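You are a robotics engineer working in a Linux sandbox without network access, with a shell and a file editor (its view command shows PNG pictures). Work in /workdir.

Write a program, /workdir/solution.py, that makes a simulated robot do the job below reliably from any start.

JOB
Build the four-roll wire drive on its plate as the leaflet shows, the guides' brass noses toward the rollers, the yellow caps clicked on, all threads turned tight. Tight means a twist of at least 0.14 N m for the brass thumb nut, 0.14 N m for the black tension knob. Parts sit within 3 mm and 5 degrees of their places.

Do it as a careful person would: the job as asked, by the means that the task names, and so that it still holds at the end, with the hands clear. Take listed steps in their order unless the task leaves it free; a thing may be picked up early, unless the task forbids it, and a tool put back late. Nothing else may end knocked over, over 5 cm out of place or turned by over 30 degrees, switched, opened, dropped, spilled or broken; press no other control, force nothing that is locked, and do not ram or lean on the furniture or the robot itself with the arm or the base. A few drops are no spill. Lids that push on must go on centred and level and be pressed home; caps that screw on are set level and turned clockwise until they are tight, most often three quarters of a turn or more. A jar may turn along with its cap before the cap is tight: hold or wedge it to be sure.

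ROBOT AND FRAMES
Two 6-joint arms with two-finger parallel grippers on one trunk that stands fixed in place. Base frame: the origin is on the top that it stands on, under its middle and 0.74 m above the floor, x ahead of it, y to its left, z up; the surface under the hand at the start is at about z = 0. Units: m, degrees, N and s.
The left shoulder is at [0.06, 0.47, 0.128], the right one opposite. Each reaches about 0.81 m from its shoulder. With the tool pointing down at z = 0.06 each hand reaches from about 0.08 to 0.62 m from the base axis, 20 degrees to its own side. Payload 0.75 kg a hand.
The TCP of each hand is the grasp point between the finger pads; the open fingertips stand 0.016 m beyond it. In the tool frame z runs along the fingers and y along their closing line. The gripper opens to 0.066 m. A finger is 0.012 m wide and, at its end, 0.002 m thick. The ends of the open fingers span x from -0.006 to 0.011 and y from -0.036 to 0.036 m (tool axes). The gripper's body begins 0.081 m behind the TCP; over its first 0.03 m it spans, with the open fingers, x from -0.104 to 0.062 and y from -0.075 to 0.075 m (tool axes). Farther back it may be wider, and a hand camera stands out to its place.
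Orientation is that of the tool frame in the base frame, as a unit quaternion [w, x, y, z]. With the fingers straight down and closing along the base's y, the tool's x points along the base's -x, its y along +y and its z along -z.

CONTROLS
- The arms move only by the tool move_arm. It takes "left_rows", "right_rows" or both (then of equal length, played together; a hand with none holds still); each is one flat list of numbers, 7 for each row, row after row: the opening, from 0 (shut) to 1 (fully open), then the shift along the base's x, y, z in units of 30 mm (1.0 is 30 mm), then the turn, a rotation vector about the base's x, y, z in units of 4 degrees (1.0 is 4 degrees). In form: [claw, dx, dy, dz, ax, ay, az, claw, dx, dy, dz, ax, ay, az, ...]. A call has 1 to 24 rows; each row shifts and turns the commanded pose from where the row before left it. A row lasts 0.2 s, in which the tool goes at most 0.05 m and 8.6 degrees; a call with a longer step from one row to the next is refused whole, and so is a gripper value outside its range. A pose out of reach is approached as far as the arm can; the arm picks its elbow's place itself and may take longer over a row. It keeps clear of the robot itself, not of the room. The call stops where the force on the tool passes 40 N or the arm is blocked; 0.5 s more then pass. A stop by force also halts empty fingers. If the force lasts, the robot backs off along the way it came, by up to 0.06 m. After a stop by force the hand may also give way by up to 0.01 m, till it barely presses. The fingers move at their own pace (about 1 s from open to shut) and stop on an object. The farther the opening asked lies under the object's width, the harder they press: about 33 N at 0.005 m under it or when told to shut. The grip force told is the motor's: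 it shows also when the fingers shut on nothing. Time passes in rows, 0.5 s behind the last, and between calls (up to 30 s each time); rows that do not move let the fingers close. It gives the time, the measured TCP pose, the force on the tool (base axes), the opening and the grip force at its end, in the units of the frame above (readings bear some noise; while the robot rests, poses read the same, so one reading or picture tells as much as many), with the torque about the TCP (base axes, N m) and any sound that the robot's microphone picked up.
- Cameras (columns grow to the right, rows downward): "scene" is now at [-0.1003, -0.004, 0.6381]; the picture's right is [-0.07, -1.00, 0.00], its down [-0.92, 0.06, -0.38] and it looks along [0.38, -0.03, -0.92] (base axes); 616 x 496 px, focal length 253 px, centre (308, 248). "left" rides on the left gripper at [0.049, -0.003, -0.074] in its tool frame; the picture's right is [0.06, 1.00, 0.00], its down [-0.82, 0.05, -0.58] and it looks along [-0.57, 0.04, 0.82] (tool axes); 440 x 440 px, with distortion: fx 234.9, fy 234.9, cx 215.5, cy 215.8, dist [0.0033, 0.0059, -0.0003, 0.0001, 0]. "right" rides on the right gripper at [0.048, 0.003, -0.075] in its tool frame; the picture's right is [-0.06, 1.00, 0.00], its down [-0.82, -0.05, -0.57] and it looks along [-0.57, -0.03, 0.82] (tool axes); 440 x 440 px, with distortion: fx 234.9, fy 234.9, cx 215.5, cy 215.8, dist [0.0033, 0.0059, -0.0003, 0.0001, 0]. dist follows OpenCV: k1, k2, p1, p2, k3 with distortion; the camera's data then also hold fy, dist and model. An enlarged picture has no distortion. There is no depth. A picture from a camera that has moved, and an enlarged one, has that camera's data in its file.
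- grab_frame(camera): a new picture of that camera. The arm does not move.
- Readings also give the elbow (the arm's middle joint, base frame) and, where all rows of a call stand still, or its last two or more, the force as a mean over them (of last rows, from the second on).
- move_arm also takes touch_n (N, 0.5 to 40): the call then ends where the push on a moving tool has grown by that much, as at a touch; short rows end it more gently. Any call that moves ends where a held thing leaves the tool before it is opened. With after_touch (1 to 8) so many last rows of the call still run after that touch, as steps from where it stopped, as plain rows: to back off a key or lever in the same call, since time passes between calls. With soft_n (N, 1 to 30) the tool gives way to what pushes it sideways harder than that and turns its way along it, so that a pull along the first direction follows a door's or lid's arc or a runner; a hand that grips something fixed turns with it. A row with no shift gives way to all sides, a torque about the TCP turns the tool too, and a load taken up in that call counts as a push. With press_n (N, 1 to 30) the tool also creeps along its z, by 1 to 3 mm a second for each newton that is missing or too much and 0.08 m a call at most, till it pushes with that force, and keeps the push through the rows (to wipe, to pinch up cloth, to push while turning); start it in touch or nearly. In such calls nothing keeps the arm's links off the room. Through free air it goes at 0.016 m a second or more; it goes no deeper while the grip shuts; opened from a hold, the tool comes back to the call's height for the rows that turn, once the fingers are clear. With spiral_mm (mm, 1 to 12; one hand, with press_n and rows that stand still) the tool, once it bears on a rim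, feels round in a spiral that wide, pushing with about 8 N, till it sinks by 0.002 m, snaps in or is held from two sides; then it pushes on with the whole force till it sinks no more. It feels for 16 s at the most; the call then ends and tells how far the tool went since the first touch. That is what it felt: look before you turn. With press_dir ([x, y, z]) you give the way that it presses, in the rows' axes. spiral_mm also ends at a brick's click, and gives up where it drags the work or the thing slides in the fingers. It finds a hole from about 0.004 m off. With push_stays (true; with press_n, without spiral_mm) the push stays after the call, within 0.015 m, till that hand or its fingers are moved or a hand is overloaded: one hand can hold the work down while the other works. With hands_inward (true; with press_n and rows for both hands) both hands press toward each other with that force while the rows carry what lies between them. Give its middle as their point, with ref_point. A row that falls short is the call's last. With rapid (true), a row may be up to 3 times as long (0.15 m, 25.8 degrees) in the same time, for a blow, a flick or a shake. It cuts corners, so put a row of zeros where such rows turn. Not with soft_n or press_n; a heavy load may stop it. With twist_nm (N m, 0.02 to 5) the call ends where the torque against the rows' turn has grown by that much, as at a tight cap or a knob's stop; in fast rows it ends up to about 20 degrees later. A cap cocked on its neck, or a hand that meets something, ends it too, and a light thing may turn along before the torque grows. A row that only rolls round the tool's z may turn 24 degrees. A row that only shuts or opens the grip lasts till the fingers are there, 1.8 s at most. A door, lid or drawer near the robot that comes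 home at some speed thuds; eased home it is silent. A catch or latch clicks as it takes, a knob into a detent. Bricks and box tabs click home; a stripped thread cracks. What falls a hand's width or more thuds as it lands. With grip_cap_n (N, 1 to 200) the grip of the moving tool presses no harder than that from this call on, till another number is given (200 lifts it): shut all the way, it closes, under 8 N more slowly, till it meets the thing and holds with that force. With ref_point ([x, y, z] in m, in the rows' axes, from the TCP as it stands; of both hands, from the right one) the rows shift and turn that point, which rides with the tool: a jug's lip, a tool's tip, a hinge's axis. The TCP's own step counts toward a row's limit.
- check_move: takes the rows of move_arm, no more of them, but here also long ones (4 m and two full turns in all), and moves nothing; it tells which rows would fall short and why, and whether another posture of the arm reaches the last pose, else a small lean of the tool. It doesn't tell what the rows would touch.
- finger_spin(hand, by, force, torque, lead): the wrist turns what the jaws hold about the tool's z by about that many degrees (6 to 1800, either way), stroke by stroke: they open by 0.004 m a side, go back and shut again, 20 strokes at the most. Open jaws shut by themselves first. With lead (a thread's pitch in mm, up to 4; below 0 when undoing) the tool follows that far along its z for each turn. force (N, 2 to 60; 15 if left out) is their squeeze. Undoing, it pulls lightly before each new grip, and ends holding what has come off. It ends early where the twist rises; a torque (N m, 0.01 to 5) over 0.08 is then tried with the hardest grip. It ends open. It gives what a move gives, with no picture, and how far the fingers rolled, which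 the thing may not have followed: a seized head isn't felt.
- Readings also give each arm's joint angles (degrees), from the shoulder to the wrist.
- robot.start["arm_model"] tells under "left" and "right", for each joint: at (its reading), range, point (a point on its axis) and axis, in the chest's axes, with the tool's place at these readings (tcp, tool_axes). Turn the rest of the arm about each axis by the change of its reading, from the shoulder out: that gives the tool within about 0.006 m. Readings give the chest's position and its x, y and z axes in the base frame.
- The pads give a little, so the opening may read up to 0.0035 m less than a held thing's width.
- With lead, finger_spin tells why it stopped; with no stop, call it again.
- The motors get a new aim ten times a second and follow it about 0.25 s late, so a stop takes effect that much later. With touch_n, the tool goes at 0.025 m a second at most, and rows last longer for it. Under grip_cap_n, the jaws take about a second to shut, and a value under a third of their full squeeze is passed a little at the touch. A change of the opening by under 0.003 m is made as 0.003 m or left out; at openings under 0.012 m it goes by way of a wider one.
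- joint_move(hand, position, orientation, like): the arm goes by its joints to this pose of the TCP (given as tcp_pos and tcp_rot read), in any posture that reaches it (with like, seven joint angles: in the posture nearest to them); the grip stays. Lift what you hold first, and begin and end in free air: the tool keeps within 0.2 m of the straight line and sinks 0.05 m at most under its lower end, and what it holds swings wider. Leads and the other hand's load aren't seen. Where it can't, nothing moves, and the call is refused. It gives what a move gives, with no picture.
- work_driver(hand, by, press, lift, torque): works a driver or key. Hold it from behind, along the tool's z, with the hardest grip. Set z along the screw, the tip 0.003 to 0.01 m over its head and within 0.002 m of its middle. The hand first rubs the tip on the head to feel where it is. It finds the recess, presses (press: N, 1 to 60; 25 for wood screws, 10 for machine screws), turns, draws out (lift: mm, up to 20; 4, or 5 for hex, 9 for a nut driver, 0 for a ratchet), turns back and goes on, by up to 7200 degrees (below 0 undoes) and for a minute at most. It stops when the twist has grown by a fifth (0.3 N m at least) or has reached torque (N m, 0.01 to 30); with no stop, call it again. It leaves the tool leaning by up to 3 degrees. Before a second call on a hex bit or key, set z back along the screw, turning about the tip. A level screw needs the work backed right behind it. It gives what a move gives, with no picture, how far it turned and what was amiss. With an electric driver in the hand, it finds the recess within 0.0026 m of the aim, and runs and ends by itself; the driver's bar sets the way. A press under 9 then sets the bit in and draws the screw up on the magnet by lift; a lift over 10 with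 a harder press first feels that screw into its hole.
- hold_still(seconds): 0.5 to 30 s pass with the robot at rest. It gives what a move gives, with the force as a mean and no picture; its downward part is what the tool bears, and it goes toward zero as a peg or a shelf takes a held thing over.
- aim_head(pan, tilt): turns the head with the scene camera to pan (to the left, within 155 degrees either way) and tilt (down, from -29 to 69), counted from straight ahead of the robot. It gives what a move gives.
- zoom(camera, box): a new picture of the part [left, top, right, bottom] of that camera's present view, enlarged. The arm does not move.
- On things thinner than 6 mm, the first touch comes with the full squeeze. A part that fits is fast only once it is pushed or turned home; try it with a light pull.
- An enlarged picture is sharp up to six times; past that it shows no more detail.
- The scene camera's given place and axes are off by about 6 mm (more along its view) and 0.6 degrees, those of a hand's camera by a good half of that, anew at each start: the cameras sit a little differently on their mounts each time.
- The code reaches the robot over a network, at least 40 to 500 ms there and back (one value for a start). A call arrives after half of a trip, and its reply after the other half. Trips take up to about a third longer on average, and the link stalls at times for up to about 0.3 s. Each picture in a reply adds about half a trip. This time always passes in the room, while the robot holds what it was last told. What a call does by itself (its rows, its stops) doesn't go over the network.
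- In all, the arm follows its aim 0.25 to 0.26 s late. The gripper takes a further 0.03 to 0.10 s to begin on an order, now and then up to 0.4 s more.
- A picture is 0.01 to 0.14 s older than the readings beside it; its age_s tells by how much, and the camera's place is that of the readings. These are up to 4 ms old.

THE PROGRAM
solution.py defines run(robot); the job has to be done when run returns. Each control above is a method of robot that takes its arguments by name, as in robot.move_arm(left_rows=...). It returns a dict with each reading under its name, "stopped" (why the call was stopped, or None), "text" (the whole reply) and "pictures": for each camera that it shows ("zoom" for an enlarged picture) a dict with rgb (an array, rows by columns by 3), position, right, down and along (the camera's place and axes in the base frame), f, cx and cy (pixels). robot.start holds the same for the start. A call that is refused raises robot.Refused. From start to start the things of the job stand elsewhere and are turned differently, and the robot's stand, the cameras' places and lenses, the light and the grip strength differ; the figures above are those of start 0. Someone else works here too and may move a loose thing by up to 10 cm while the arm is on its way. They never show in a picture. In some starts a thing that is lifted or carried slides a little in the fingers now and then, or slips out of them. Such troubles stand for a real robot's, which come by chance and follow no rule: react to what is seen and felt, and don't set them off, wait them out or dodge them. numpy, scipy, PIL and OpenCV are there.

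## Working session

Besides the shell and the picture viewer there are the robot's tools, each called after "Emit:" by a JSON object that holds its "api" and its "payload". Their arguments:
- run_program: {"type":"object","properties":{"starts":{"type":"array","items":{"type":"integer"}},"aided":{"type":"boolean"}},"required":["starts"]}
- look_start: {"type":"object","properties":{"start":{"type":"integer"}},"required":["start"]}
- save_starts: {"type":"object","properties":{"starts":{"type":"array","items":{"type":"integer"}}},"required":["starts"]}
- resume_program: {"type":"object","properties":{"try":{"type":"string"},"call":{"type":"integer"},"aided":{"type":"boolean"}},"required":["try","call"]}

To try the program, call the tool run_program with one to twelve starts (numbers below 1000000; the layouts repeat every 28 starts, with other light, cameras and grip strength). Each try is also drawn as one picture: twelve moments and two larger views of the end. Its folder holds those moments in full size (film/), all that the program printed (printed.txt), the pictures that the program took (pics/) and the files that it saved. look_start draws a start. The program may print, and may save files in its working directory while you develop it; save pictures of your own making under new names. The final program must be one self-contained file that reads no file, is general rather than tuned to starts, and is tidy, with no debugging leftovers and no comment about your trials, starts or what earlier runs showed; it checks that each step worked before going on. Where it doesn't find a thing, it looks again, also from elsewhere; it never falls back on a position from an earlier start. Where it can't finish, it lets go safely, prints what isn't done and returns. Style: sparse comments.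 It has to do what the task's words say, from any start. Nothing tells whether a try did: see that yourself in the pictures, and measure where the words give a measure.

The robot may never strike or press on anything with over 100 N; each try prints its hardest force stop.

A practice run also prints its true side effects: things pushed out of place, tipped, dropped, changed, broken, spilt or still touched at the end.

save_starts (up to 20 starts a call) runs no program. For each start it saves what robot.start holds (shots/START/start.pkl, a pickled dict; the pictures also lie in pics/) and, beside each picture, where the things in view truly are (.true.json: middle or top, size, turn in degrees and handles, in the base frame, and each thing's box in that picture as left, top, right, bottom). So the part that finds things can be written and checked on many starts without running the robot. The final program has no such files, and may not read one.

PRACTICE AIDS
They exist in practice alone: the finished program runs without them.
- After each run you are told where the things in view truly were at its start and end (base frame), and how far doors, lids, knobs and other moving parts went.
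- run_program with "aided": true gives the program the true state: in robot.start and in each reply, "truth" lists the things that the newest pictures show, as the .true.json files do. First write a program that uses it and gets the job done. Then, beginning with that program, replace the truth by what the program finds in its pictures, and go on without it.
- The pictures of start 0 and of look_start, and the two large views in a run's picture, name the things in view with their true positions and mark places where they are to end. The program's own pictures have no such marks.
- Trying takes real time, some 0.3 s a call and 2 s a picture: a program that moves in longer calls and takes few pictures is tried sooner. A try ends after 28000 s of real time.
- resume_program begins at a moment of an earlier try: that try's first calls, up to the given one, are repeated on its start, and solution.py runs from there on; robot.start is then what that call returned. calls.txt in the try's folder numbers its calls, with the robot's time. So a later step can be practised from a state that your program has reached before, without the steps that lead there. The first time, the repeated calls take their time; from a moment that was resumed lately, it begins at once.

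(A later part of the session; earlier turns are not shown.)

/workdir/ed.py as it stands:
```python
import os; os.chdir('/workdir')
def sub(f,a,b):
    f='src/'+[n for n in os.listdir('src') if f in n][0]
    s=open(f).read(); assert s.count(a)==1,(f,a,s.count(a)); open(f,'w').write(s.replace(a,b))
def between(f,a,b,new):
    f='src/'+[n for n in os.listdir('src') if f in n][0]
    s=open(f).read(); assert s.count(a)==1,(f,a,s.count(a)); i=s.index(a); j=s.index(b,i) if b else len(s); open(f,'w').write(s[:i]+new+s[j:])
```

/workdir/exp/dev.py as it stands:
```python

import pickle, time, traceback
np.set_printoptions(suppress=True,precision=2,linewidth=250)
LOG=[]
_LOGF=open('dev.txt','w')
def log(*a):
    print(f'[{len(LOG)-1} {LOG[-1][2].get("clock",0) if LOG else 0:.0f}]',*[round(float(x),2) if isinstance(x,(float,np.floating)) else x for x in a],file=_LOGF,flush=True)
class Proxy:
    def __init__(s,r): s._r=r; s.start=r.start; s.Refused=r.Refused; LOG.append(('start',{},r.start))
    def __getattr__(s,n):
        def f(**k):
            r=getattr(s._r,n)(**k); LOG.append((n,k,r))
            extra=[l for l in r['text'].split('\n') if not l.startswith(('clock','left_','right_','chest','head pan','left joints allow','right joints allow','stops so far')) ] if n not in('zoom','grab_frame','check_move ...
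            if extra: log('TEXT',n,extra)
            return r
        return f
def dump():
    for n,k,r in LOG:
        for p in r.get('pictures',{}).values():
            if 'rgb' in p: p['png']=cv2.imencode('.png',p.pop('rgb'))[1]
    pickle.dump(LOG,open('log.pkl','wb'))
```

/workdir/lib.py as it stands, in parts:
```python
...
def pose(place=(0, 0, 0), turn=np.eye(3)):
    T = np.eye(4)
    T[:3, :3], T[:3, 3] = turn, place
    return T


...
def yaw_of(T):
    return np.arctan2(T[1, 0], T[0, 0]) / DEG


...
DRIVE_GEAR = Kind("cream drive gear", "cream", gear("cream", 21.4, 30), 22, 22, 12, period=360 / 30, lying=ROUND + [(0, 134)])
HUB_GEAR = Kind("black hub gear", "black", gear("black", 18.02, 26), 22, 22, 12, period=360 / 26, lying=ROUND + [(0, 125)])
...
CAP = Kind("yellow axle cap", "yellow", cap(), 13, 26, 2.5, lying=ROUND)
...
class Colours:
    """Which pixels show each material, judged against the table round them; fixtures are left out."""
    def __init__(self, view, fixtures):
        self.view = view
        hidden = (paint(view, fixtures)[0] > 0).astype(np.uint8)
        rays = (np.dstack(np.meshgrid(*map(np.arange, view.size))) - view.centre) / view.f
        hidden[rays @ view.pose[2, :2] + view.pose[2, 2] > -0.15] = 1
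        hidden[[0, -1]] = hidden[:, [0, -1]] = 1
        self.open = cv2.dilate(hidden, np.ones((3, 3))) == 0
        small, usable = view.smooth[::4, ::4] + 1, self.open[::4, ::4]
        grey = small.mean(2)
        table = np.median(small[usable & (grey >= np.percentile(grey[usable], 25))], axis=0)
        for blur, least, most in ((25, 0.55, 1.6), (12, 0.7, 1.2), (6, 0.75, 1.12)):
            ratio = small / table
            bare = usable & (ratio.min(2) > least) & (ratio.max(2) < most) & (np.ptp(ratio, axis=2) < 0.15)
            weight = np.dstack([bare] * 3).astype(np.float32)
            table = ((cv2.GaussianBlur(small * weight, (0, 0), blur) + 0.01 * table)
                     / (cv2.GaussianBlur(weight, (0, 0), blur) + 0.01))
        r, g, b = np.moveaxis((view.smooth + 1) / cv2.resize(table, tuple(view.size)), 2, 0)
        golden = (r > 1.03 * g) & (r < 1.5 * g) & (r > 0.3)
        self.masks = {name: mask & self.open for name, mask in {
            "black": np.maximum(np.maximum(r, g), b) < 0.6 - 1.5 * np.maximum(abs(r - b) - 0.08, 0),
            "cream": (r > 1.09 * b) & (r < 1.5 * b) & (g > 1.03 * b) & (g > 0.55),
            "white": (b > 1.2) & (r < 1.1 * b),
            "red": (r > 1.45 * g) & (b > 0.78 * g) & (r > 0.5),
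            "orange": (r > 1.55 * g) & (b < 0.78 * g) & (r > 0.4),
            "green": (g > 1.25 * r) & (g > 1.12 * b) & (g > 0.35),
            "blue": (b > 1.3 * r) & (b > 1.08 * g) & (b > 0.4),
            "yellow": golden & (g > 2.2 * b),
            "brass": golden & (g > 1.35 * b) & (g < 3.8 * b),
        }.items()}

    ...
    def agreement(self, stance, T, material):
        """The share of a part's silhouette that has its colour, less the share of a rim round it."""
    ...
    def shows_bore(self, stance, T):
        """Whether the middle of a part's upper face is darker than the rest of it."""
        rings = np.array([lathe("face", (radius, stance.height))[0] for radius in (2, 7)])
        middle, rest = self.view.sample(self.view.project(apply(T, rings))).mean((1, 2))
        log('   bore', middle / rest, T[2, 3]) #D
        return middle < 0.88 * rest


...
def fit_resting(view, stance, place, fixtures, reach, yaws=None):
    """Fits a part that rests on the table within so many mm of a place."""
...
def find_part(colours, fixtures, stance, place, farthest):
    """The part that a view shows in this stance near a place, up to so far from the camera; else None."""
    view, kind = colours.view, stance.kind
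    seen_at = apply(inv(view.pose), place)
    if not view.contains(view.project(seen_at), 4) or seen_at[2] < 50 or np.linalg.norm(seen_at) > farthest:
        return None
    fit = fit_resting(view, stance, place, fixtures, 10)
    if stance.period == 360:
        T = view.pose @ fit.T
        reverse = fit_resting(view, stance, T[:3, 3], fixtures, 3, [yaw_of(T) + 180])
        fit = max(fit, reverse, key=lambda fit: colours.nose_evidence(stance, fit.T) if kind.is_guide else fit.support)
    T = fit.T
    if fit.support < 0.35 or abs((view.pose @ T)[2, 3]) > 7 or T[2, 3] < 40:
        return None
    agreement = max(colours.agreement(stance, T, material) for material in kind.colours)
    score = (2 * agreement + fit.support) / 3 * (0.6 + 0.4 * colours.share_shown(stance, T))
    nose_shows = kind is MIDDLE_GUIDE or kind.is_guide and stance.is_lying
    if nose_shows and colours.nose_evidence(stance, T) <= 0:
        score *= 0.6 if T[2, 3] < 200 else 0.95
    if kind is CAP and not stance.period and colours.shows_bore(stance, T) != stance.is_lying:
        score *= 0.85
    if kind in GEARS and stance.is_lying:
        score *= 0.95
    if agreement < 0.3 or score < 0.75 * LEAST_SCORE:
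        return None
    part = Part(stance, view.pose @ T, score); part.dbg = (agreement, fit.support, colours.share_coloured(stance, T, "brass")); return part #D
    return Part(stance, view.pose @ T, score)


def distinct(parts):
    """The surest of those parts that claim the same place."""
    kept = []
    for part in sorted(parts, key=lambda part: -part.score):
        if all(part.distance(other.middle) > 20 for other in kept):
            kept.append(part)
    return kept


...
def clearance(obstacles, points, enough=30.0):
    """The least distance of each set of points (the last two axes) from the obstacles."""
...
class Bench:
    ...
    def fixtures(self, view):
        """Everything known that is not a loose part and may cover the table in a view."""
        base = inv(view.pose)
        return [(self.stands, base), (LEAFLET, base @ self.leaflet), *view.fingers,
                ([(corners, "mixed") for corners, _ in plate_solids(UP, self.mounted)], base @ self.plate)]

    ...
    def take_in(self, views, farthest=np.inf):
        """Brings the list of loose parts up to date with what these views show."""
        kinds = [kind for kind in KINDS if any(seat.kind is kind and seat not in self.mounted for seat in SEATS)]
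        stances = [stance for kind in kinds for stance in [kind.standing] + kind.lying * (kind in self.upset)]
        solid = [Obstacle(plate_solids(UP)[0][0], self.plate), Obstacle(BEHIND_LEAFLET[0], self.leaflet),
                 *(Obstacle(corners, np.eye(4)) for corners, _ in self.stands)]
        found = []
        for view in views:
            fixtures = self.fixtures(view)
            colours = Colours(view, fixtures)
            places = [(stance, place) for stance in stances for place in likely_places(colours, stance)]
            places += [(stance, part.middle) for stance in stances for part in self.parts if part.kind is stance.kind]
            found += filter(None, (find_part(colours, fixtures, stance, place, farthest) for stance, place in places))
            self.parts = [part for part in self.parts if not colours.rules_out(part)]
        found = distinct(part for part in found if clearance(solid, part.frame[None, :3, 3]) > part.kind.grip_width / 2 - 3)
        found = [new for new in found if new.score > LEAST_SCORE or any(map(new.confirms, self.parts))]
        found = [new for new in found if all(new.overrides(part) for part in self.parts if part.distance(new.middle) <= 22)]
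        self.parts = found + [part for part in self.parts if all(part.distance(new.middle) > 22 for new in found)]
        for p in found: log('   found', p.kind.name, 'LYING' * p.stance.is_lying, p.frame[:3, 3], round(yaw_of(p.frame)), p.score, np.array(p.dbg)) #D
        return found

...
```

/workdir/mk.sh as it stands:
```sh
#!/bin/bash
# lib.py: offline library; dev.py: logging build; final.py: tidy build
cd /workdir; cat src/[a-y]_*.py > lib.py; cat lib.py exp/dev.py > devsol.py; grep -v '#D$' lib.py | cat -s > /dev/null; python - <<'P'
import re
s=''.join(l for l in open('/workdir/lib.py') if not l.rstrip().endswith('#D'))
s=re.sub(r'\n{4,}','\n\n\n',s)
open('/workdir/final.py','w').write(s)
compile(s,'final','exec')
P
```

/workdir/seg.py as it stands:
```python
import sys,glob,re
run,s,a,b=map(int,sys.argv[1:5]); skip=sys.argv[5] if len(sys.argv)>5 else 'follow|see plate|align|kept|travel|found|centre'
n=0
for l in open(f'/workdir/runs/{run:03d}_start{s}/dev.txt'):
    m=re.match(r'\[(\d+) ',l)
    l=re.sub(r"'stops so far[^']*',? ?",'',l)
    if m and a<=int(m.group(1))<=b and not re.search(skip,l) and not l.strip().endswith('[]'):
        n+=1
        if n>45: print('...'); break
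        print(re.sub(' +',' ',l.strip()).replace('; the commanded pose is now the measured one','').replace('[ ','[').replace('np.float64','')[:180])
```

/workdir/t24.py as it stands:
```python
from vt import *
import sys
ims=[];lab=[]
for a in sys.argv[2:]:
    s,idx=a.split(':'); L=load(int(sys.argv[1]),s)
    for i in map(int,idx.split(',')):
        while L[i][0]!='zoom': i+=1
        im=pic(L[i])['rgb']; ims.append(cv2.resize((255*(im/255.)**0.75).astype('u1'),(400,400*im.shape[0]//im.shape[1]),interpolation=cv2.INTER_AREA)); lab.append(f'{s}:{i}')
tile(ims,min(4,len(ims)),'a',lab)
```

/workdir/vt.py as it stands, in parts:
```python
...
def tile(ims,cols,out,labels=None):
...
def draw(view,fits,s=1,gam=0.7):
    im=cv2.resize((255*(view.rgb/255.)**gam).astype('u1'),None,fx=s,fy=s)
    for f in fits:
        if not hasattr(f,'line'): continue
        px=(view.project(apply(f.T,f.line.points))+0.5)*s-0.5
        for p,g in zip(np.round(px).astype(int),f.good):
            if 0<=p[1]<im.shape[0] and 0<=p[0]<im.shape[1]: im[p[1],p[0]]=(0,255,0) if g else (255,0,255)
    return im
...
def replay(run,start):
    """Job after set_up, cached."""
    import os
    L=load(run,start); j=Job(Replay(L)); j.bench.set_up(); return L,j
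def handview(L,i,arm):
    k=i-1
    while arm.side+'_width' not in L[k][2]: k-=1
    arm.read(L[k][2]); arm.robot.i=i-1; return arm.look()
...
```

Emit:
{"api": "run_program", "payload": {"starts": [5,3,1], "aided": true}}

```text
start 5: the program ran to its end; ended at 507 s after 191 calls; force stops 0; side effects: wf pinion is still touched; picture: runs/025_start5/film.png
truly, at the start (base frame, m): cream drive gear middle [0.125, 0.114, 0.011], turned -102.0 degrees; black hub gear middle [0.416, 0.295, 0.011], turned -123.0 degrees; red feed roller middle [0.41, -0.14, 0.006], turned -151.0 degrees; black hub gear middle [0.241, 0.216, 0.011], turned -80.0 degrees; red feed roller middle [0.456, -0.031, 0.006], turned 19.0 degrees; black hub gear middle [0.429, 0.396, 0.011], turned 145.0 degrees; green pressure roller middle [0.291, -0.164, 0.006], turned 121.0 degrees; black hub gear middle [0.341, 0.156, 0.011], turned 121.0 degrees; green pressure roller middle [0.174, -0.02, 0.006], turned 159.0 degrees; blue inlet guide middle [0.027, 0.093, 0.016], turned -153.0 degrees; white middle guide middle [0.103, 0.303, 0.016], turned -1.0 degrees; orange outlet guide middle [0.12, 0.209, 0.016], turned -9.0 degrees; brass thumb nut middle [0.304, -0.384, 0.015], turned -164.0 degrees; brass thumb nut middle [0.209, -0.146, 0.015], turned 115.0 degrees; yellow axle cap middle [0.32, -0.265, 0.007], turned 86.0 degrees; yellow axle cap middle [0.35, -0.383, 0.007], turned 0.0 degrees
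truly, at the end (base frame, m): cream drive gear middle [0.111, 0.018, 0.177], turned -57.0 degrees; black hub gear middle [0.416, 0.295, 0.011], turned -123.0 degrees; red feed roller middle [0.41, -0.14, 0.006], turned -151.0 degrees; black hub gear middle [0.241, 0.216, 0.011], turned -80.0 degrees; red feed roller middle [0.456, -0.031, 0.006], turned 19.0 degrees; black hub gear middle [0.429, 0.396, 0.011], turned 145.0 degrees; green pressure roller middle [0.291, -0.164, 0.006], turned 121.0 degrees; black hub gear middle [0.16, -0.21, 0.017], turned 45.0 degrees; green pressure roller middle [0.174, -0.02, 0.006], turned 159.0 degrees; blue inlet guide middle [0.027, 0.093, 0.016], turned -153.0 degrees; white middle guide middle [0.103, 0.303, 0.016], turned -1.0 degrees; orange outlet guide middle [0.12, 0.209, 0.016], turned -9.0 degrees; brass thumb nut middle [0.304, -0.384, 0.015], turned -164.0 degrees; brass thumb nut middle [0.209, -0.146, 0.015], turned 115.0 degrees; yellow axle cap middle [0.4, 0.105, 0.007], turned 117.0 degrees; yellow axle cap middle [0.35, -0.383, 0.007], turned 0.0 degrees

start 3: the program ran to its end; ended at 616 s after 242 calls; force stops 0; side effects: none; picture: runs/025_start3/film.png
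truly, at the start (base frame, m): cream drive gear middle [0.226, 0.314, 0.011], turned 77.0 degrees; black hub gear middle [0.16, 0.033, 0.011], turned -80.0 degrees; red feed roller middle [0.065, -0.306, 0.006], turned -117.0 degrees; black hub gear middle [0.394, 0.085, 0.011], turned -167.0 degrees; red feed roller middle [0.167, -0.373, 0.006], turned 144.0 degrees; black hub gear middle [0.327, 0.237, 0.011], turned 73.0 degrees; green pressure roller middle [0.061, -0.204, 0.006], turned 20.0 degrees; black hub gear middle [0.243, 0.504, 0.011], turned -4.0 degrees; green pressure roller middle [0.264, -0.16, 0.006], turned -161.0 degrees; blue inlet guide middle [0.152, 0.189, 0.016], turned 144.0 degrees; white middle guide middle [0.283, 0.345, 0.016], turned -109.0 degrees; orange outlet guide middle [0.171, 0.282, 0.016], turned -72.0 degrees; brass thumb nut middle [0.454, -0.293, 0.015], turned 14.0 degrees; brass thumb nut middle [0.238, -0.273, 0.015], turned -144.0 degrees; yellow axle cap middle [0.45, 0.13, 0.007], turned 43.0 degrees; yellow axle cap middle [0.168, -0.126, 0.007], turned -73.0 degrees
truly, at the end (base frame, m): cream drive gear middle [0.128, -0.107, 0.011], turned -16.0 degrees; black hub gear middle [0.16, 0.033, 0.011], turned -80.0 degrees; red feed roller middle [0.065, -0.306, 0.006], turned -117.0 degrees; black hub gear middle [0.394, 0.085, 0.011], turned -167.0 degrees; red feed roller middle [0.167, -0.373, 0.006], turned 144.0 degrees; black hub gear middle [0.327, 0.237, 0.011], turned 73.0 degrees; green pressure roller middle [0.061, -0.204, 0.006], turned 20.0 degrees; black hub gear middle [0.181, -0.194, 0.017], turned -137.0 degrees; green pressure roller middle [0.264, -0.16, 0.006], turned -161.0 degrees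; blue inlet guide middle [0.152, 0.189, 0.016], turned 144.0 degrees; white middle guide middle [0.283, 0.345, 0.016], turned -109.0 degrees; orange outlet guide middle [0.171, 0.282, 0.016], turned -72.0 degrees; brass thumb nut middle [0.453, -0.294, 0.015], turned 14.0 degrees; yellow axle cap middle [0.45, 0.13, 0.007], turned 43.0 degrees; black tension knob middle [0.087, 0.256, 0.016], turned 166.0 degrees

start 1: the program ran to its end; ended at 710 s after 250 calls; force stops 0; side effects: none; picture: runs/025_start1/film.png
truly, at the start (base frame, m): cream drive gear middle [0.122, 0.124, 0.011], turned -84.0 degrees; black hub gear middle [0.39, 0.281, 0.011], turned 113.0 degrees; red feed roller middle [0.45, -0.25, 0.006], turned -172.0 degrees; black hub gear middle [0.292, 0.393, 0.011], turned -112.0 degrees; red feed roller middle [0.367, -0.079, 0.006], turned -2.0 degrees; black hub gear middle [0.472, 0.232, 0.011], turned 90.0 degrees; green pressure roller middle [0.45, 0.179, 0.006], turned 2.0 degrees; black hub gear middle [0.37, 0.447, 0.011], turned -28.0 degrees; green pressure roller middle [0.203, -0.053, 0.006], turned 151.0 degrees; blue inlet guide middle [0.308, 0.468, 0.016], turned -148.0 degrees; white middle guide middle [0.112, 0.319, 0.016], turned 113.0 degrees; orange outlet guide middle [0.237, 0.562, 0.016], turned -15.0 degrees; brass thumb nut middle [0.404, -0.169, 0.015], turned 90.0 degrees; brass thumb nut middle [0.447, -0.063, 0.015], turned -62.0 degrees; yellow axle cap middle [0.201, -0.111, 0.007], turned 82.0 degrees; yellow axle cap middle [0.28, -0.037, 0.007], turned -51.0 degrees
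truly, at the end (base frame, m): cream drive gear middle [0.114, 0.11, 0.021], turned -135.0 degrees; black hub gear middle [0.39, 0.281, 0.011], turned 113.0 degrees; black hub gear middle [0.292, 0.393, 0.011], turned -112.0 degrees; red feed roller middle [0.367, -0.079, 0.006], turned -2.0 degrees; black hub gear middle [0.472, 0.232, 0.011], turned 90.0 degrees; green pressure roller middle [0.45, 0.179, 0.006], turned 2.0 degrees; black hub gear middle [0.189, -0.162, 0.017], turned 45.0 degrees; green pressure roller middle [0.203, -0.053, 0.006], turned 151.0 degrees; blue inlet guide middle [0.308, 0.468, 0.016], turned -148.0 degrees; white middle guide middle [0.112, 0.319, 0.016], turned 113.0 degrees; orange outlet guide middle [0.237, 0.562, 0.016], turned -15.0 degrees; brass thumb nut middle [0.447, -0.063, 0.015], turned -62.0 degrees; yellow axle cap middle [0.201, -0.111, 0.007], turned 82.0 degrees; yellow axle cap middle [0.162, 0.032, 0.007], turned -169.0 degrees; black tension knob middle [0.188, 0.242, 0.016], turned 30.0 degrees; wire drive leaflet middle [0.645, 0.221, 0.133], turned -87.0 degrees
```

```bash
cd /workdir; for s in 5 3 1; do echo == $s; grep -E "TROUBLE|Error|DONE|RELAY|UNSEEN|REFUSED|LAID|RIGHTED" runs/025_start$s/dev.txt | sed 's/array//g; s/  */ /g' | cut -c1-170 | head -40; done
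```

```text
== 5
[34 73] RELAY right [ 165. -210. 12.93] True 180 47
[45 0] LAID yellow axle cap [ 165. -210. 12.93] {'(([ 350., -383., 7.]), 0)', '(([ 160., -210., 13.]), 90)'}
[58 129] RELAY right [ 135. -165. 6.42] True 330 -133
[69 0] LAID yellow axle cap [ 135. -165. 6.42] {'(([ 350., -383., 7.]), 0)', '(([ 131., -166., 7.]), 180)'}
[87 207] RELAY right [ 165. -210. 12.93] True 0 -133
[105 254] RELAY right [ 135. -105. 6.5] False 30 47
[125 0] RIGHTED yellow axle cap (rear left) {'(([ 350., -383., 7.]), 0)', '(([ 128., -105., 49.]), 1)', '(([ 129., -103., 7.]), 0)'}
[125 0] RELAY left [405. 105. 6.5] False 270 10
[135 0] UNSEEN black hub gear [245.54 214.75 -0.04] 0.94
[137 0] UNSEEN black hub gear [245.54 214.75 -0.04] 0.79
[141 0] UNSEEN black hub gear [431.83 395.87 -0.04] 0.94
[143 0] UNSEEN black hub gear [431.83 395.87 -0.04] 0.79
[154 396] RELAY left [ 165. -210. 18.92] True 180 50
[167 0] LAID black hub gear [ 165. -210. 18.92] {'(([416., 295., 11.]), 0)', '(([ 160., -210., 17.]), 90)', '(([241., 216., 11.]), 0)', '(([429., 396., 11.]), 0)'}
[175 0] TROUBLE outer no plan
[188 496] RELAY left [ 90. -195. 22.3] True 0 -45
[189 504] TROUBLE outer the left arm did not get there: out of reach
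[191 507] DONE
== 3
[34 72] RELAY right [ 195. -195. 12.93] True 180 47
[45 0] LAID yellow axle cap [ 195. -195. 12.93] {'(([450., 130., 7.]), 0)', '(([ 188., -195., 13.]), 90)'}
[78 192] RELAY right [ 360. -150. 6.42] True 255 -133
[89 0] LAID yellow axle cap [ 360. -150. 6.42] {'(([450., 130., 7.]), 0)', '(([ 349., -151., 7.]), 180)'}
[99 0] TROUBLE no plan
[101 247] TROUBLE no plan
[103 250] TROUBLE no plan
[112 273] RELAY left [ 195. -195. 18.92] True 0 -45
[123 0] LAID black hub gear [ 195. -195. 18.92] {'(([394., 85., 11.]), 0)', '(([160., 33., 11.]), 0)', '(([327., 237., 11.]), 0)', '(([ 181., -194., 17.]), 90)'}
[131 0] TROUBLE outer no plan
[143 357] RELAY left [ 90. -135. 22.3] True 0 -45
[154 0] LAID cream drive gear [ 90. -135. 22.3] {'(([ 77., -132., 21.]), 90)'}
[168 419] RELAY right [ 360. -150. 10.9] True 255 -133
[179 0] LAID cream drive gear [ 360. -150. 10.9] set()
[197 501] RELAY right [ 135. -165. 22.3] True 180 135
[215 553] RELAY right [ 180. -135. 10.9] False 135 50
[218 0] RELAY right [420. -75. 10.9] False 90 50
[235 0] RIGHTED cream drive gear (front) {'(([408., -77., 53.]), 1)', '(([408., -76., 11.]), 0)'}
[235 0] RELAY right [ 135. -105. 10.9] False 60 0
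[242 616] DONE
== 1
[37 83] RELAY right [ 90. -180. 12.93] True 180 47
[48 0] LAID yellow axle cap [ 90. -180. 12.93] {'(([ 201., -111., 7.]), 0)', '(([ 88., -181., 13.]), 90)'}
[62 148] RELAY right [ 285. -120. 6.42] True 240 -133
[73 0] LAID yellow axle cap [ 285. -120. 6.42] {'(([ 201., -111., 7.]), 0)', '(([ 283., -120., 7.]), 180)'}
[95 245] RELAY right [ 135. -150. 12.93] True 0 -133
[112 295] RELAY right [195. 75. 6.5] False 45 47
[131 0] RIGHTED yellow axle cap (rear left) {'(([193., 72., 47.]), 0)', '(([ 201., -111., 7.]), 0)', '(([193., 73., 7.]), 0)'}
[131 0] RELAY left [165. 30. 6.5] False 285 0
[140 0] UNSEEN black hub gear [295.23 393. -0.02] 0.95
[149 400] RELAY left [ 195. -165. 18.92] True 0 -45
[160 0] LAID black hub gear [ 195. -165. 18.92] {'(([292., 393., 11.]), 0)', '(([472., 232., 11.]), 0)', '(([ 189., -162., 17.]), 90)', '(([390., 281., 11.]), 0)'}
[168 0] TROUBLE outer no plan
[181 495] RELAY left [ 90. 150. 22.3] True 0 -45
[192 0] LAID cream drive gear [ 90. 150. 22.3] {'(([ 85., 152., 21.]), 90)'}
[204 558] RELAY left [150. 150. 10.9] True 15 -130
[215 0] LAID cream drive gear [150. 150. 10.9] {'(([147., 147., 11.]), 180)'}
[230 643] RELAY left [120. 105. 22.3] True 180 135
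[242 0] UNSEEN cream drive gear [112.22 112.78 22.3 ] 0.8
[244 0] UNSEEN cream drive gear [112.22 112.78 22.3 ] 0.65
[246 0] UNSEEN cream drive gear [112.22 112.78 22.3 ] 0.5
[246 0] TROUBLE no plan
[248 707] TROUBLE no plan
[250 710] TROUBLE no plan
[250 710] DONE
```

```bash
cd /workdir && f(){ python seg.py 025 $1 $2 $3 follow | grep -E "$4|at part|TROUBLE" | cut -c1-140 | head -$5; echo; }; f 5 165 175 "hub gear LYING|plan|gear .1[4-8]" 12; f 1 158 168 "hub gear LYING|plan|gear .1[6-9]" 12; f 3 86 99 "cap.*3[3-7].\.|bore.* 1..\...$" 16; f 1 232 246 "cream" 12; grep -h bore runs/025_start*/dev.txt | awk '$NF<200{printf "%s ", $(NF-1)}'; python t24.py 025 5:174 1:167 3:87,98 1:242,244
```

```text
[165 0] found black hub gear LYING [165.73 -209.61 -0.35] -44 0.72 [0.75 0.79 0. ]
[167 0] LAID black hub gear [165. -210. 18.92] {'(array([416., 295., 11.]), 0)', '(array([160., -210., 17.]), 90)', '(array([241., 216., 11.
[172 0] found black hub gear LYING [165.63 -211.09 -0.06] -46 0.9 [0.92 1. 0. ]
[172 0] plan black hub gear (front left) right [172.78 -217.78 18.92] pick 0 -133 12.0 52.0
[175 0] found black hub gear [166.15 -214.29 -0.15] 0 0.66 [0.69 0.6 0. ]
[175 0] TROUBLE outer no plan

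[158 0] found black hub gear LYING [192.9 -160.76 -1.01] -42 0.76 [0.86 0.68 0. ]
[160 0] found black hub gear LYING [191.78 -161.67 -0.71] -47 0.73 [0.84 0.63 0. ]
[160 0] LAID black hub gear [195. -165. 18.92] {'(array([292., 393., 11.]), 0)', '(array([472., 232., 11.]), 0)', '(array([189., -162., 17.]
[165 0] found black hub gear LYING [190.18 -161.43 -0.04] -47 0.88 [0.89 1. 0. ]
[165 0] plan black hub gear (front left) right [202.78 -172.78 18.92] pick 0 -130 12.0 52.0

[87 0] bore 0.3 142.59
[87 0] bore 0.27 142.74
[87 0] bore 0.3 142.54
[87 0] found yellow axle cap LYING [358.76 -148.49 -0.19] 0 0.84 [0.87 0.78 0. ]
[89 0] bore 0.34 144.63
[89 0] bore 0.18 144.06
[89 0] bore 0.34 144.58
[89 0] bore 0.18 144.08
[89 0] found yellow axle cap LYING [358.85 -147.17 0.08] 0 0.76 [0.82 0.65 0. ]
[89 0] LAID yellow axle cap [360. -150. 6.42] {'(array([450., 130., 7.]), 0)', '(array([349., -151., 7.]), 180)'}

[237 667] plan cream drive gear (front) right [112.22 112.78 22.3 ] pick 0 -45 12.0 38.0
[242 0] UNSEEN cream drive gear [112.22 112.78 22.3 ] 0.8
[242 0] plan cream drive gear (front) right [112.22 112.78 22.3 ] pick 0 -45 12.0 38.0
[244 0] UNSEEN cream drive gear [112.22 112.78 22.3 ] 0.65
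[244 0] plan cream drive gear (front) right [112.22 112.78 22.3 ] pick 0 -45 12.0 38.0
[246 0] UNSEEN cream drive gear [112.22 112.78 22.3 ] 0.5
[246 0] TROUBLE no plan

1.02 1.01 1.02 1.01 1.14 1.06 1.25 1.0 1.0 1.0 1.25 1.0 0.99 1.0 0.99 0.99 1.0 0.29 1.0 1.0 0.22 1.07 1.0 0.29 1.0 0.22 1.45 0.36 1.45 0.18 1.45 0.36 1.45 0.18 0.99 0.45 1.02 0.99 0.45 1.09 0.45 0.99 0.45 0.99 1.0 0.44 1.0 0.17 1.0 0.44 1.0 0.16 1.0 1.0 1.0 1.0 0.94 0.94 0.94 1.2 0.94 1.18 1.0 1.0 1.0 1.0 1.0 1.0 1.0 1.0 0.99 0.99 1.0 1.0 1.02 1.02 1.02 1.02 0.99 0.99 1.0 1.0 1.01 1.01 1.01 1.01 1.0 1.0 1.0 1.0 0.99 1.03 1.03 0.98 1.16 1.09 1.16 1.09 1.39 0.95 1.32 1.0 1.38 1.31 0.97 1.11 1.03 1.38 0.96 1.31 1.01 1.37 1.32 0.96 1.03 1.36 0.96 1.33 1.01 1.36 1.27 0.96 1.04 1.39 0.99 1.35 1.02 1.39 1.4 0.3 0.27 0.3 0.27 0.34 0.18 0.34 0.18 0.38 0.33 0.34 0.34 0.99 0.27 0.26 1.16 1.0 0.99 1.01 0.99 0.99 1.0 0.99 1.01 0.94 1.01 1.18 1.12 1.18 1.12 1.32 1.37 1.34 1.37 0.34 0.27 0.35 0.27 0.27 0.23 0.27 0.22 0.53 0.35 0.53 0.4 1.0 0.99 1.0 0.99 1.0 1.0 0.86 
```

View /workdir/v/a.png

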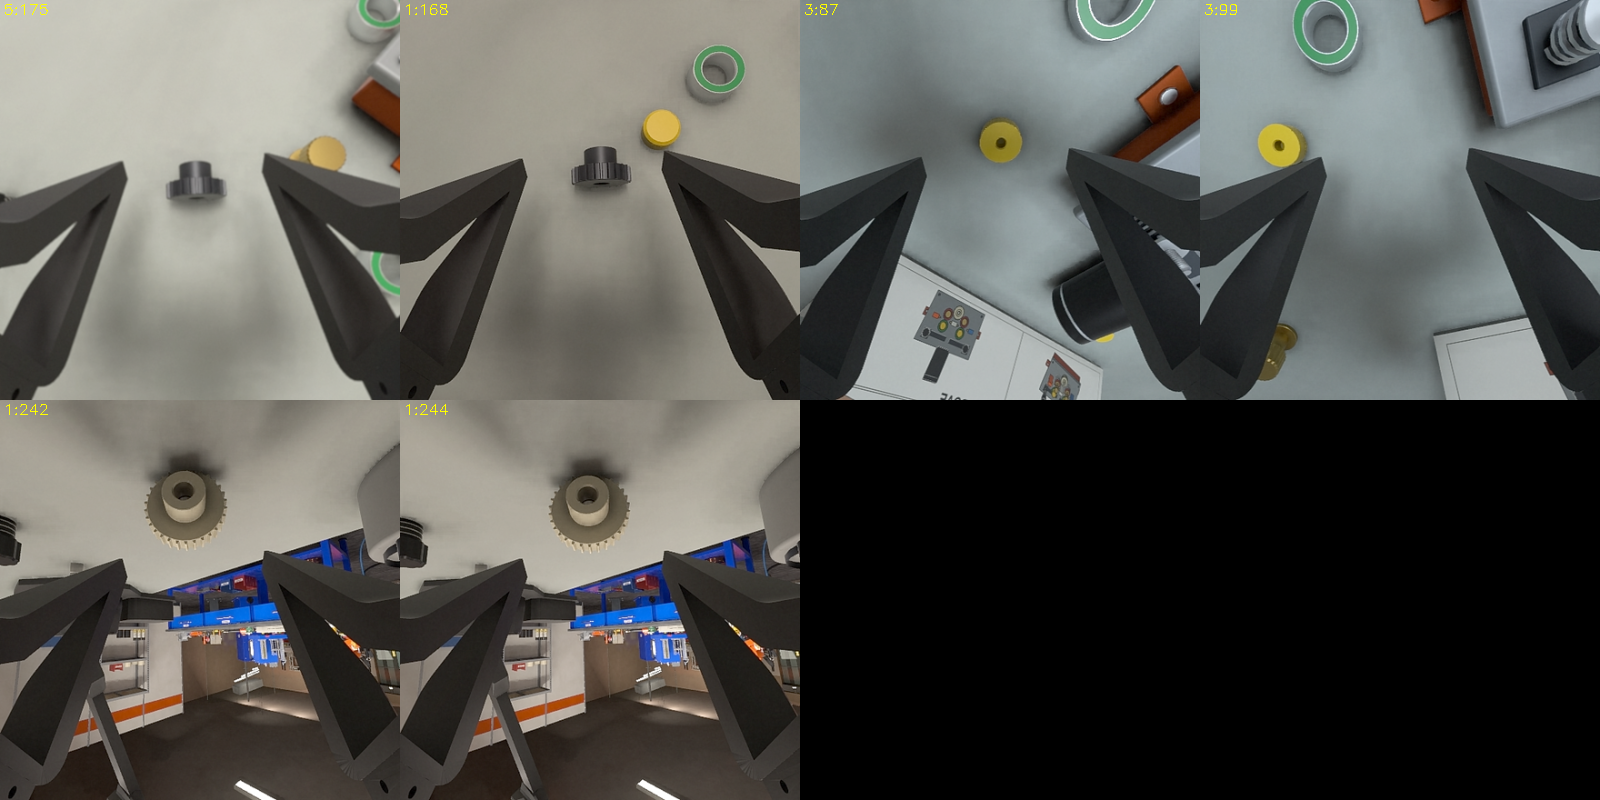

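```bash
cd /workdir && cat > t46.py <<'P'
from vt import *
import sys
ims=[]
for s,i,st,pl in((5,175,HUB_GEAR.lying[0],(165.6,-211,19)),(1,168,HUB_GEAR.lying[0],(190,-161,19)),(3,131,HUB_GEAR.lying[0],(192,-192,19)),(1,242,DRIVE_GEAR.lying[0],(120,105,22)),(5,135,HUB_GEAR.standing,(246,215,11)),(1,140,HUB_GEAR.standing,(295,393,11))):
    L,j=replay(25,s); b=j.bench; arm=b.arms[L[i][1]['camera']=='right']
    v=handview(L,i,arm); fx=b.fixtures(v); c=Colours(v,fx)
    for s in [st.kind.standing]+st.kind.lying:
        fit=fit_resting(v,s,np.array(pl,float),fx,10); p=find_part(c,fx,s,np.array(pl,float),230)
        print(i,s is st,round(fit.support,2),fit.count,(v.pose@fit.T)[:3,3],round(yaw_of(v.pose@fit.T)),round(c.agreement(s,fit.T,st.kind.material),2),p and round(p.score,2))
        if s is st: ims+=[draw(v,[fit]),np.dstack([c.masks[st.kind.material]*255]*3).astype('u1')]
tile(ims,4,'a')
P
python t46.py
```

```text
175 False 0.63 59 [ 166.14 -214.28   -0.19] -2 0.68 0.67
175 True 0.64 63 [ 165.09 -213.4     0.03] -44 0.63 0.6
175 False 0.5 51 [ 168.63 -217.28   -0.12] -4 0.59 0.53
175 False 0.46 47 [ 165.1  -213.17    0.12] -46 0.63 0.55
168 False 0.59 54 [ 192.8  -164.3    -0.03] 2 0.69 0.65
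168 True 0.83 81 [ 191.94 -163.37   -0.19] -45 0.64 0.66
168 False 0.53 54 [ 195.04 -167.65   -0.14] 6 0.63 0.57
168 False 0.48 49 [ 191.06 -163.41   -0.21] -44 0.68 0.59
131 False 0.57 54 [ 190.54 -191.84   -0.03] -2 0.73 0.68
131 True 0.84 81 [ 191.17 -191.44   -0.38] -47 0.65 0.68
131 False 0.46 47 [ 193.63 -195.69   -0.13] -7 0.68 0.58
131 False 0.64 70 [ 191.2  -190.72   -0.08] -45 0.73 0.67
242 False 0.11 22 [123.65 102.92   0.01] 0 -0.01 None
242 True 0.36 62 [116.47 110.64  -0.08] 134 0.35 None
242 False 0.16 21 [106.58 105.18   0.08] -1 0.18 None
242 False 0.21 30 [108.22 120.26   0.32] -45 0.23 None
135 True 0.76 74 [248.52 215.3    0.01] 0 0.29 None
135 False 0.39 39 [248.44 218.94   0.05] -33 0.25 None
135 False 0.48 51 [251.28 213.31  -0.15] 2 0.24 None
135 False 0.44 46 [248.23 218.48   0.07] -29 0.25 None
140 True 0.74 69 [294.48 391.45   0.26] 2 0.48 0.57
140 False 0.46 44 [294.64 394.21  -0.05] -46 0.43 0.42
140 False 0.51 52 [297.69 389.54  -0.09] 5 0.42 0.43
140 False 0.5 51 [292.75 390.7    0.1 ] -15 0.44 0.44
```

View /workdir/v/a.png

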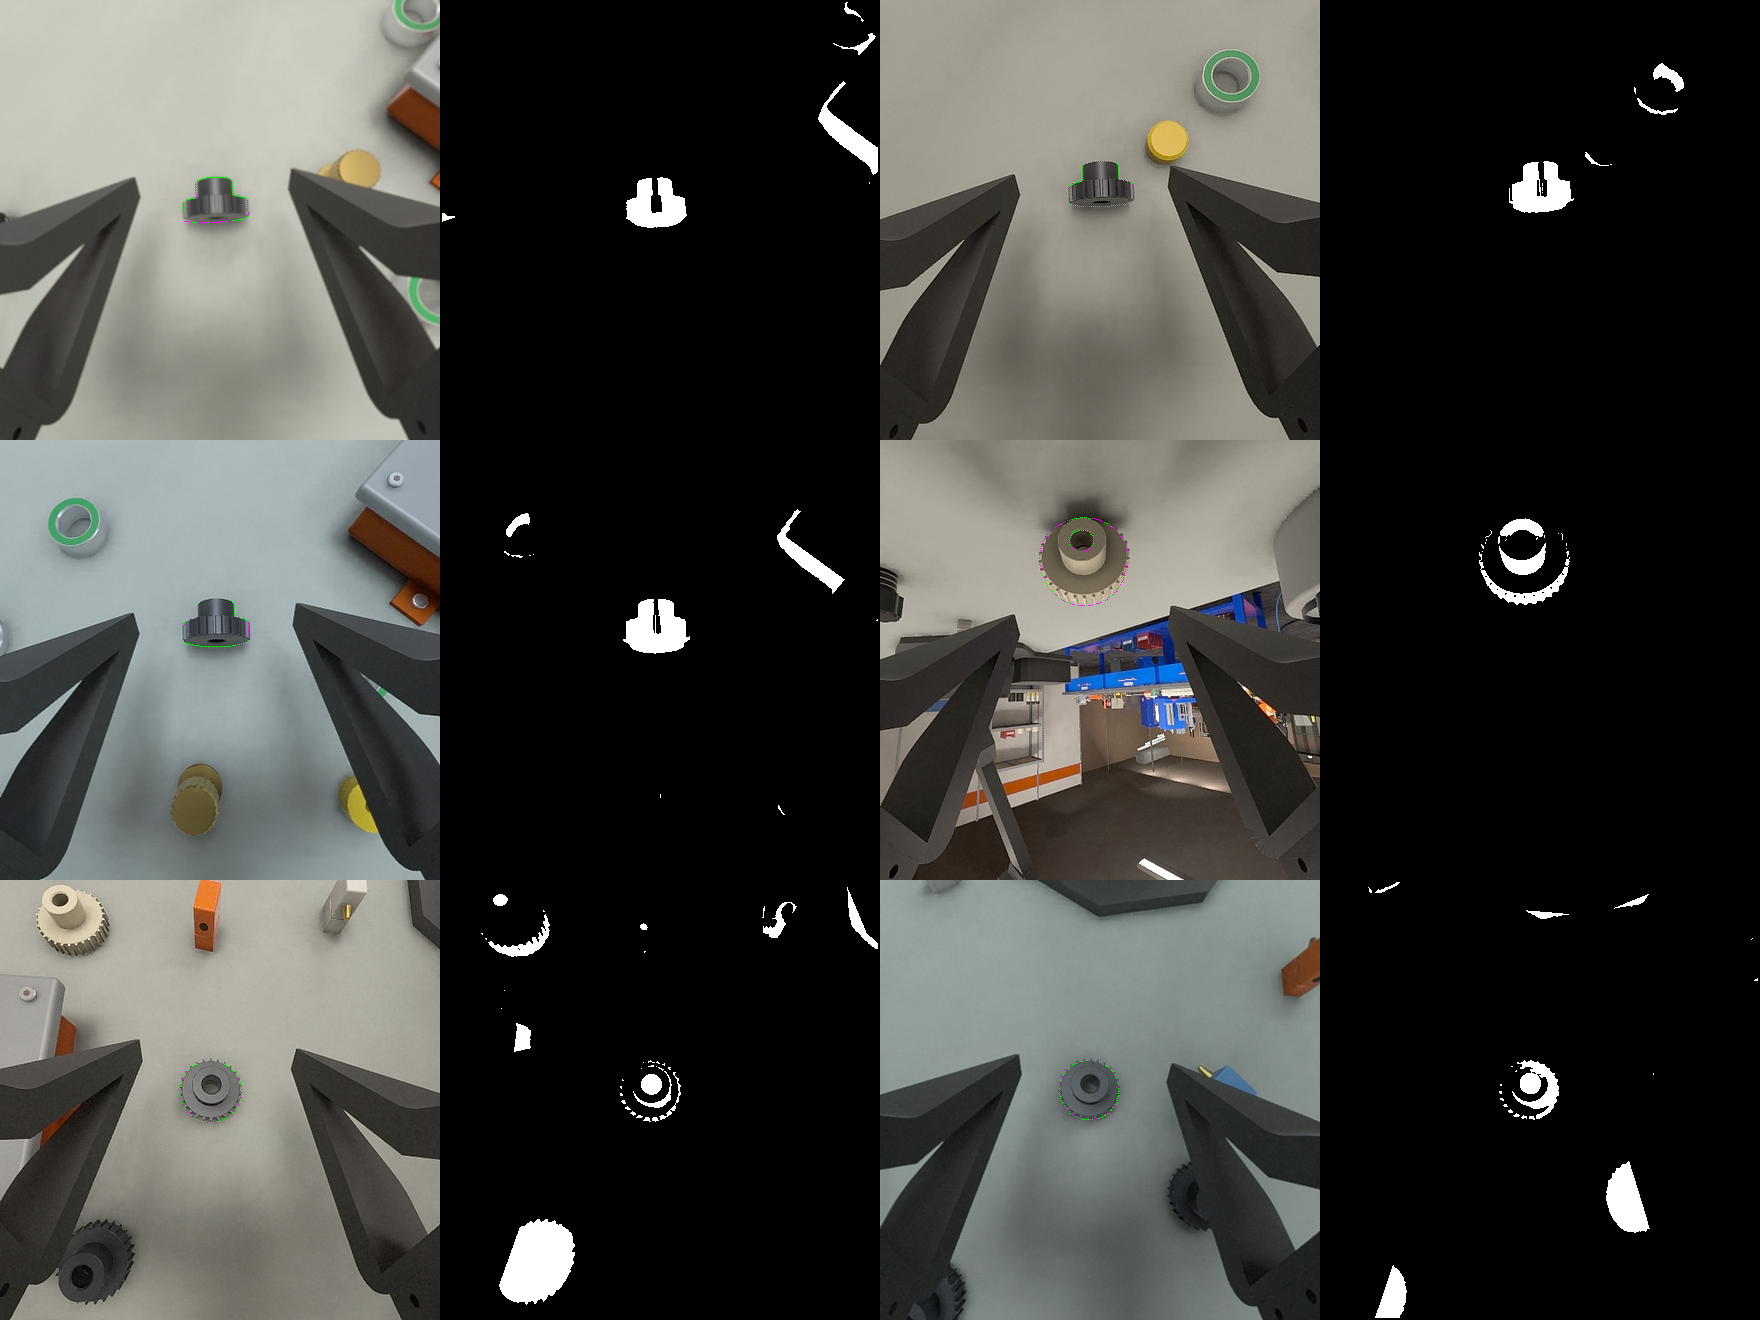

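```bash
cd /workdir && python - <<'P'
from ed import *
sub('detect','middle < 0.88 * rest','middle < 0.72 * rest')
sub('detect','(g > 1.03 * b) & (g > 0.55)','(g > 1.03 * b) & (g > 0.42)')
sub('detect','''def distinct(parts):
    """The surest of those parts that claim the same place."""
    kept = []
    for part in sorted(parts, key=lambda part: -part.score):''','''def distinct(parts, known):
    """The surest of those parts that claim the same place; in doubt, the one that was known."""
    kept = []
    for part in sorted(parts, key=lambda part: -part.score - 0.05 * any(map(part.confirms, known))):''')
sub('bench','''        found = distinct(part for part in found if clearance(solid, part.frame[None, :3, 3]) > part.kind.grip_width / 2 - 3)
        found = [new for new in found if new.score''','''        found = [part for part in found if clearance(solid, part.frame[None, :3, 3]) > part.kind.grip_width / 2 - 3]
        found = [new for new in distinct(found, self.parts) if new.score''')
P
./mk.sh; python seg.py 025 3 90 100 follow | grep -E "cap|TROUBLE" | cut -c1-140 | head; cat t28.py
```

```text
[94 0] found yellow axle cap LYING [355.9 -146.62 -0.01] 164 0.85 [0.77 1. 0. ]
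[94 0] found yellow axle cap LYING [448.86 131.77 -0.02] 15 0.81 [0.71 1. 0. ]
# recorded runs: survey, hover finds and white-guide inspection with the present code
from vt import *
import re,sys,time
from multiprocessing import Pool
def one(a):
    RUN,s=a; L,j=replay(RUN,s); b=j.bench; out=[]; k=0
    out.append(f'{a} survey {len(b.parts)} '+str([(p.kind.name[:9],round(p.score,2)) for p in b.parts if p.score<0.72 or p.kind is MIDDLE_GUIDE]))
    for l in open(f'runs/{RUN:03d}_start{s}/dev.txt'):
        if 'MOUNTED' in l: k+=1
        m=re.match(r'\[(\d+) \d+\] plan (.*\)) (\w+) \[(.*?)\]',l)
        if m: target=np.array(m.group(4).split(),float)
        m=re.match(r'\[(\d+) \d+\] INSPECT (white|green.*right)',l)
        if m:
            i=int(m.group(1)); j.arm=[a for a in b.arms if a.side==L[i][1]['camera']][0]; b.mounted=SEATS[:9]; handview(L,i,j.arm); j.robot.i=i-1
            lib.log=lambda *a: a[0]=='INSPECT' and out.__setitem__(0,out[0]+f' {m.group(2)[:5]} {a[2]:.2f}'); j.inspect(SEATS[9]); lib.log=lambda *a:None
        m=re.match(r'\[(\d+) \d+\] at part ([\d.]+)',l)
        if not m or float(m.group(2))<0.3: continue
        i=int(m.group(1)); kind=SEATS[k].kind
        arm=[a for a in b.arms if a.side==L[i][1]['camera']][0]
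        b.mounted=SEATS[:k]; v=handview(L,i-2,arm)
        b.parts=[Part(kind.standing,upright(target),0.5)]; F=[p for p in b.take_in([v],230) if p.distance(target)<20]
        if not F or F[0].score<0.7: out.append(f'   {s}:{i} {kind.name} {[(round(p.score,2),np.array(p.dbg)) for p in F]}')
    return out
for o in Pool(4).map(one,[tuple(map(int,a.split('.'))) for a in sys.argv[1:]]): print('\n'.join(o).replace('np.float64',''))
```

```bash
cd /workdir && grep -E "^\[(9[4-9]|100) " runs/025_start3/dev.txt | grep -E "cap|TROUBLE|TEXT" | cut -c1-200 | head; cat seg.py
```

```text
[94 0]    found yellow axle cap LYING [ 355.9  -146.62   -0.01] 164 0.85 [0.77 1.   0.  ]
[94 0]    found yellow axle cap LYING [448.86 131.77  -0.02] 15 0.81 [0.71 1.   0.  ]
[97 0]    found yellow axle cap LYING [ 355.95 -146.57   -0.01] 164 0.85 [0.77 1.   0.  ]
[97 0]    found yellow axle cap LYING [448.74 132.05  -0.02] 16 0.81 [0.72 1.   0.  ]
[97 0] plan yellow axle cap (rear left) right [ 349.71 -144.77   12.92] pick 180 70 12.0 42.0
[99 0]    found yellow axle cap LYING [ 321.39 -211.13   -0.01] 0 0.91 [0.88 0.98 0.  ]
[99 0] TROUBLE no plan
import sys,glob,re
run,s,a,b=map(int,sys.argv[1:5]); skip=sys.argv[5] if len(sys.argv)>5 else 'follow|see plate|align|kept|travel|found|centre'
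n=0
for l in open(f'/workdir/runs/{run:03d}_start{s}/dev.txt'):
    m=re.match(r'\[(\d+) ',l)
    l=re.sub(r"'stops so far[^']*',? ?",'',l)
    if m and a<=int(m.group(1))<=b and not re.search(skip,l) and not l.strip().endswith('[]'):
        n+=1
        if n>45: print('...'); break
        print(re.sub(' +',' ',l.strip()).replace('; the commanded pose is now the measured one','').replace('[ ','[').replace('np.float64','')[:180])
```

```bash
cd /workdir && python - <<'P'
from ed import *
sub('detect','if kind is CAP and not stance.period and colours.shows_bore(stance, T) != stance.is_lying:','if kind is CAP and (stance.period or colours.shows_bore(stance, T) != stance.is_lying):')
P
./mk.sh; cat t44.py; grep -E "^\[(4[3-5][0-9]) " runs/022_start13/dev.txt | grep -vE "see plate|align|kept|travel|found|centre|follow" | sed 's/  */ /g' | cut -c1-190 | head -30; OMP_NUM_THREADS=1 python t28.py 22.11 22.6 20.9 20.3 22.10 22.12| cut -c1-200
```

```text
from vt import *
L=load(20,0); aim=None
for i,(n,k,r) in enumerate(L[:375]):
    if n=='joint_move' and k['hand']=='left':
        o=k['orientation']; aim=pose(np.array(k['position'])*1e3,Rotation.from_quat([*o[1:],o[0]]).as_matrix())
    if n=='move_arm' and 'left_rows' in k:
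        for row in np.reshape(k['left_rows'],(-1,7)): aim=pose(aim[:3,3]+row[1:4]*30,rot(row[4:]*4*DEG)@aim[:3,:3])
        print(i,(aim-readT(r,'left'))[:3,3].round(0),end='; ')
    if r.get('stopped'): print('\nSTOP',i,r['stopped'])
s=open('exp/ladder.py').read()
a=s.index('        rng=np'); b=s.index('    except Exception')
s=s[:a]+f'        arms[0].aim=np.array({aim.tolist()}); log(ladder(arms[0])); arms[0].jump(raised(arms[0].tool,10)); log(ladder(arms[0]))\n'+s[b:]
s=s.replace('        for arm in arms: arm.jump(arm.park)\n','').replace('(-10,55)','(10,55)')
st=dict(L[0][2]); st['pictures']={c:{k:(v if k!='rgb' else np.zeros((4,4,3),'u1')) for k,v in p.items() if k!='png'} for c,p in st['pictures'].items()}
s=s.replace('    try:\n',f'    robot.start=pickle.loads({pickle.dumps(st)!r})\n    now=robot._r.start\n    try:\n',1).replace('        def check(','        arms[0].read(now)\n        def check(',1)
open('solution.py','w').write(open('lib.py').read()+open('exp/dev.py').read()+s)
[441 665] PUSH yellow axle cap (rear left) [ 0.08 -0.07 25.96 0.23 -0.58 0.22] [ 0.8 2.5 -3. ]
[443 0] ENTERED 32 [ 0.05 -0.4 25.9 0.27 -0.5 0.17] [ 0.8 2.5 -3. ]
[446 0] INSPECT yellow axle cap (rear left) 0.94
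[448 0] over cap [ 3.16 6.85 -17.1 ] [3.58 7.71 0. ]
[450 0] over cap [ -1.19 -1.52 -17.16] [-0.77 -0.67 0. ]
[451 675] TEXT move_arm ['heard: snap']
[453 678] CLICK 16 ['snap'] [20.57 39.22 39.53]
[455 682] MOUNTED yellow axle cap (rear left)
[455 682] plan yellow axle cap (rear right) right [ 352.71 -118.57 -0.04] pick 90 0 3.55 32.0
[457 0] plan yellow axle cap (rear right) right [ 352.85 -118.15 -0.55] pick 90 0 2.99 32.0
[459 0] at part 0.76 0.94 [ 352.83 -118.42 -1.23] [-0.02 -0.27 -0.69]
(22, 11) survey 18 [('white mid', (0.89))]
   11:103 black hub gear []
(22, 6) survey 18 [('white mid', (0.9))] green 0.39 white 0.72
(20, 9) survey 18 [('white mid', (0.88))] green 0.20 white 0.64
(20, 3) survey 18 [('white mid', (0.86))] green 0.23 white 0.81
(22, 10) survey 18 [('white mid', (0.92))] green 0.15 white 0.75
   10:156 black hub gear [((0.62), array([0.66, 0.54, 0.  ]))]
(22, 12) survey 18 [('white mid', (0.9)), ('orange ou', (0.71))] green 0.28 white 0.81
```

```bash
cd /workdir && cat > exp/capprobe.py <<'P'
import numpy as np
MODE='pull'
def run(robot):
    def show(tag,r):
        t=robot.grab_frame(camera='right').get('truth',[])
        print(tag,np.round(np.array(r['right_tcp_pos'])*1e3,1),r['right_ft_force'],r['right_width'],[(x['centre'],x.get('tilt')) for x in t if 'cap' in x['name'] and x['centre'][2]>0.03],[l for l in r.get('text','').split('\n') if 'heard' in l or 'stopped' in l])
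    def mv(o,dz,n=3,dx=0,dy=0):
        return robot.move_arm(right_rows=[o/66,dx/30,dy/30,dz/30,0,0,0]+[o/66,0,0,0,0,0,0]*n)
    show('start',robot.start)
    if MODE=='press':
        for k in range(9): show('press',mv(0,-4))
        show('back',mv(0,36))
    z0=robot.start['right_tcp_pos'][2]
    show('up',mv(0,14)); r=mv(35,0)
    for k in range(14):
        r=mv(35,-3)
        if r['right_tcp_pos'][2]<z0-0.008: break
    show('down',r); show('shut',mv(0,0))
    for k in range(12): show('pull',mv(0,3))
P
cp exp/capprobe.py solution.py
```

```text
(no output)
```

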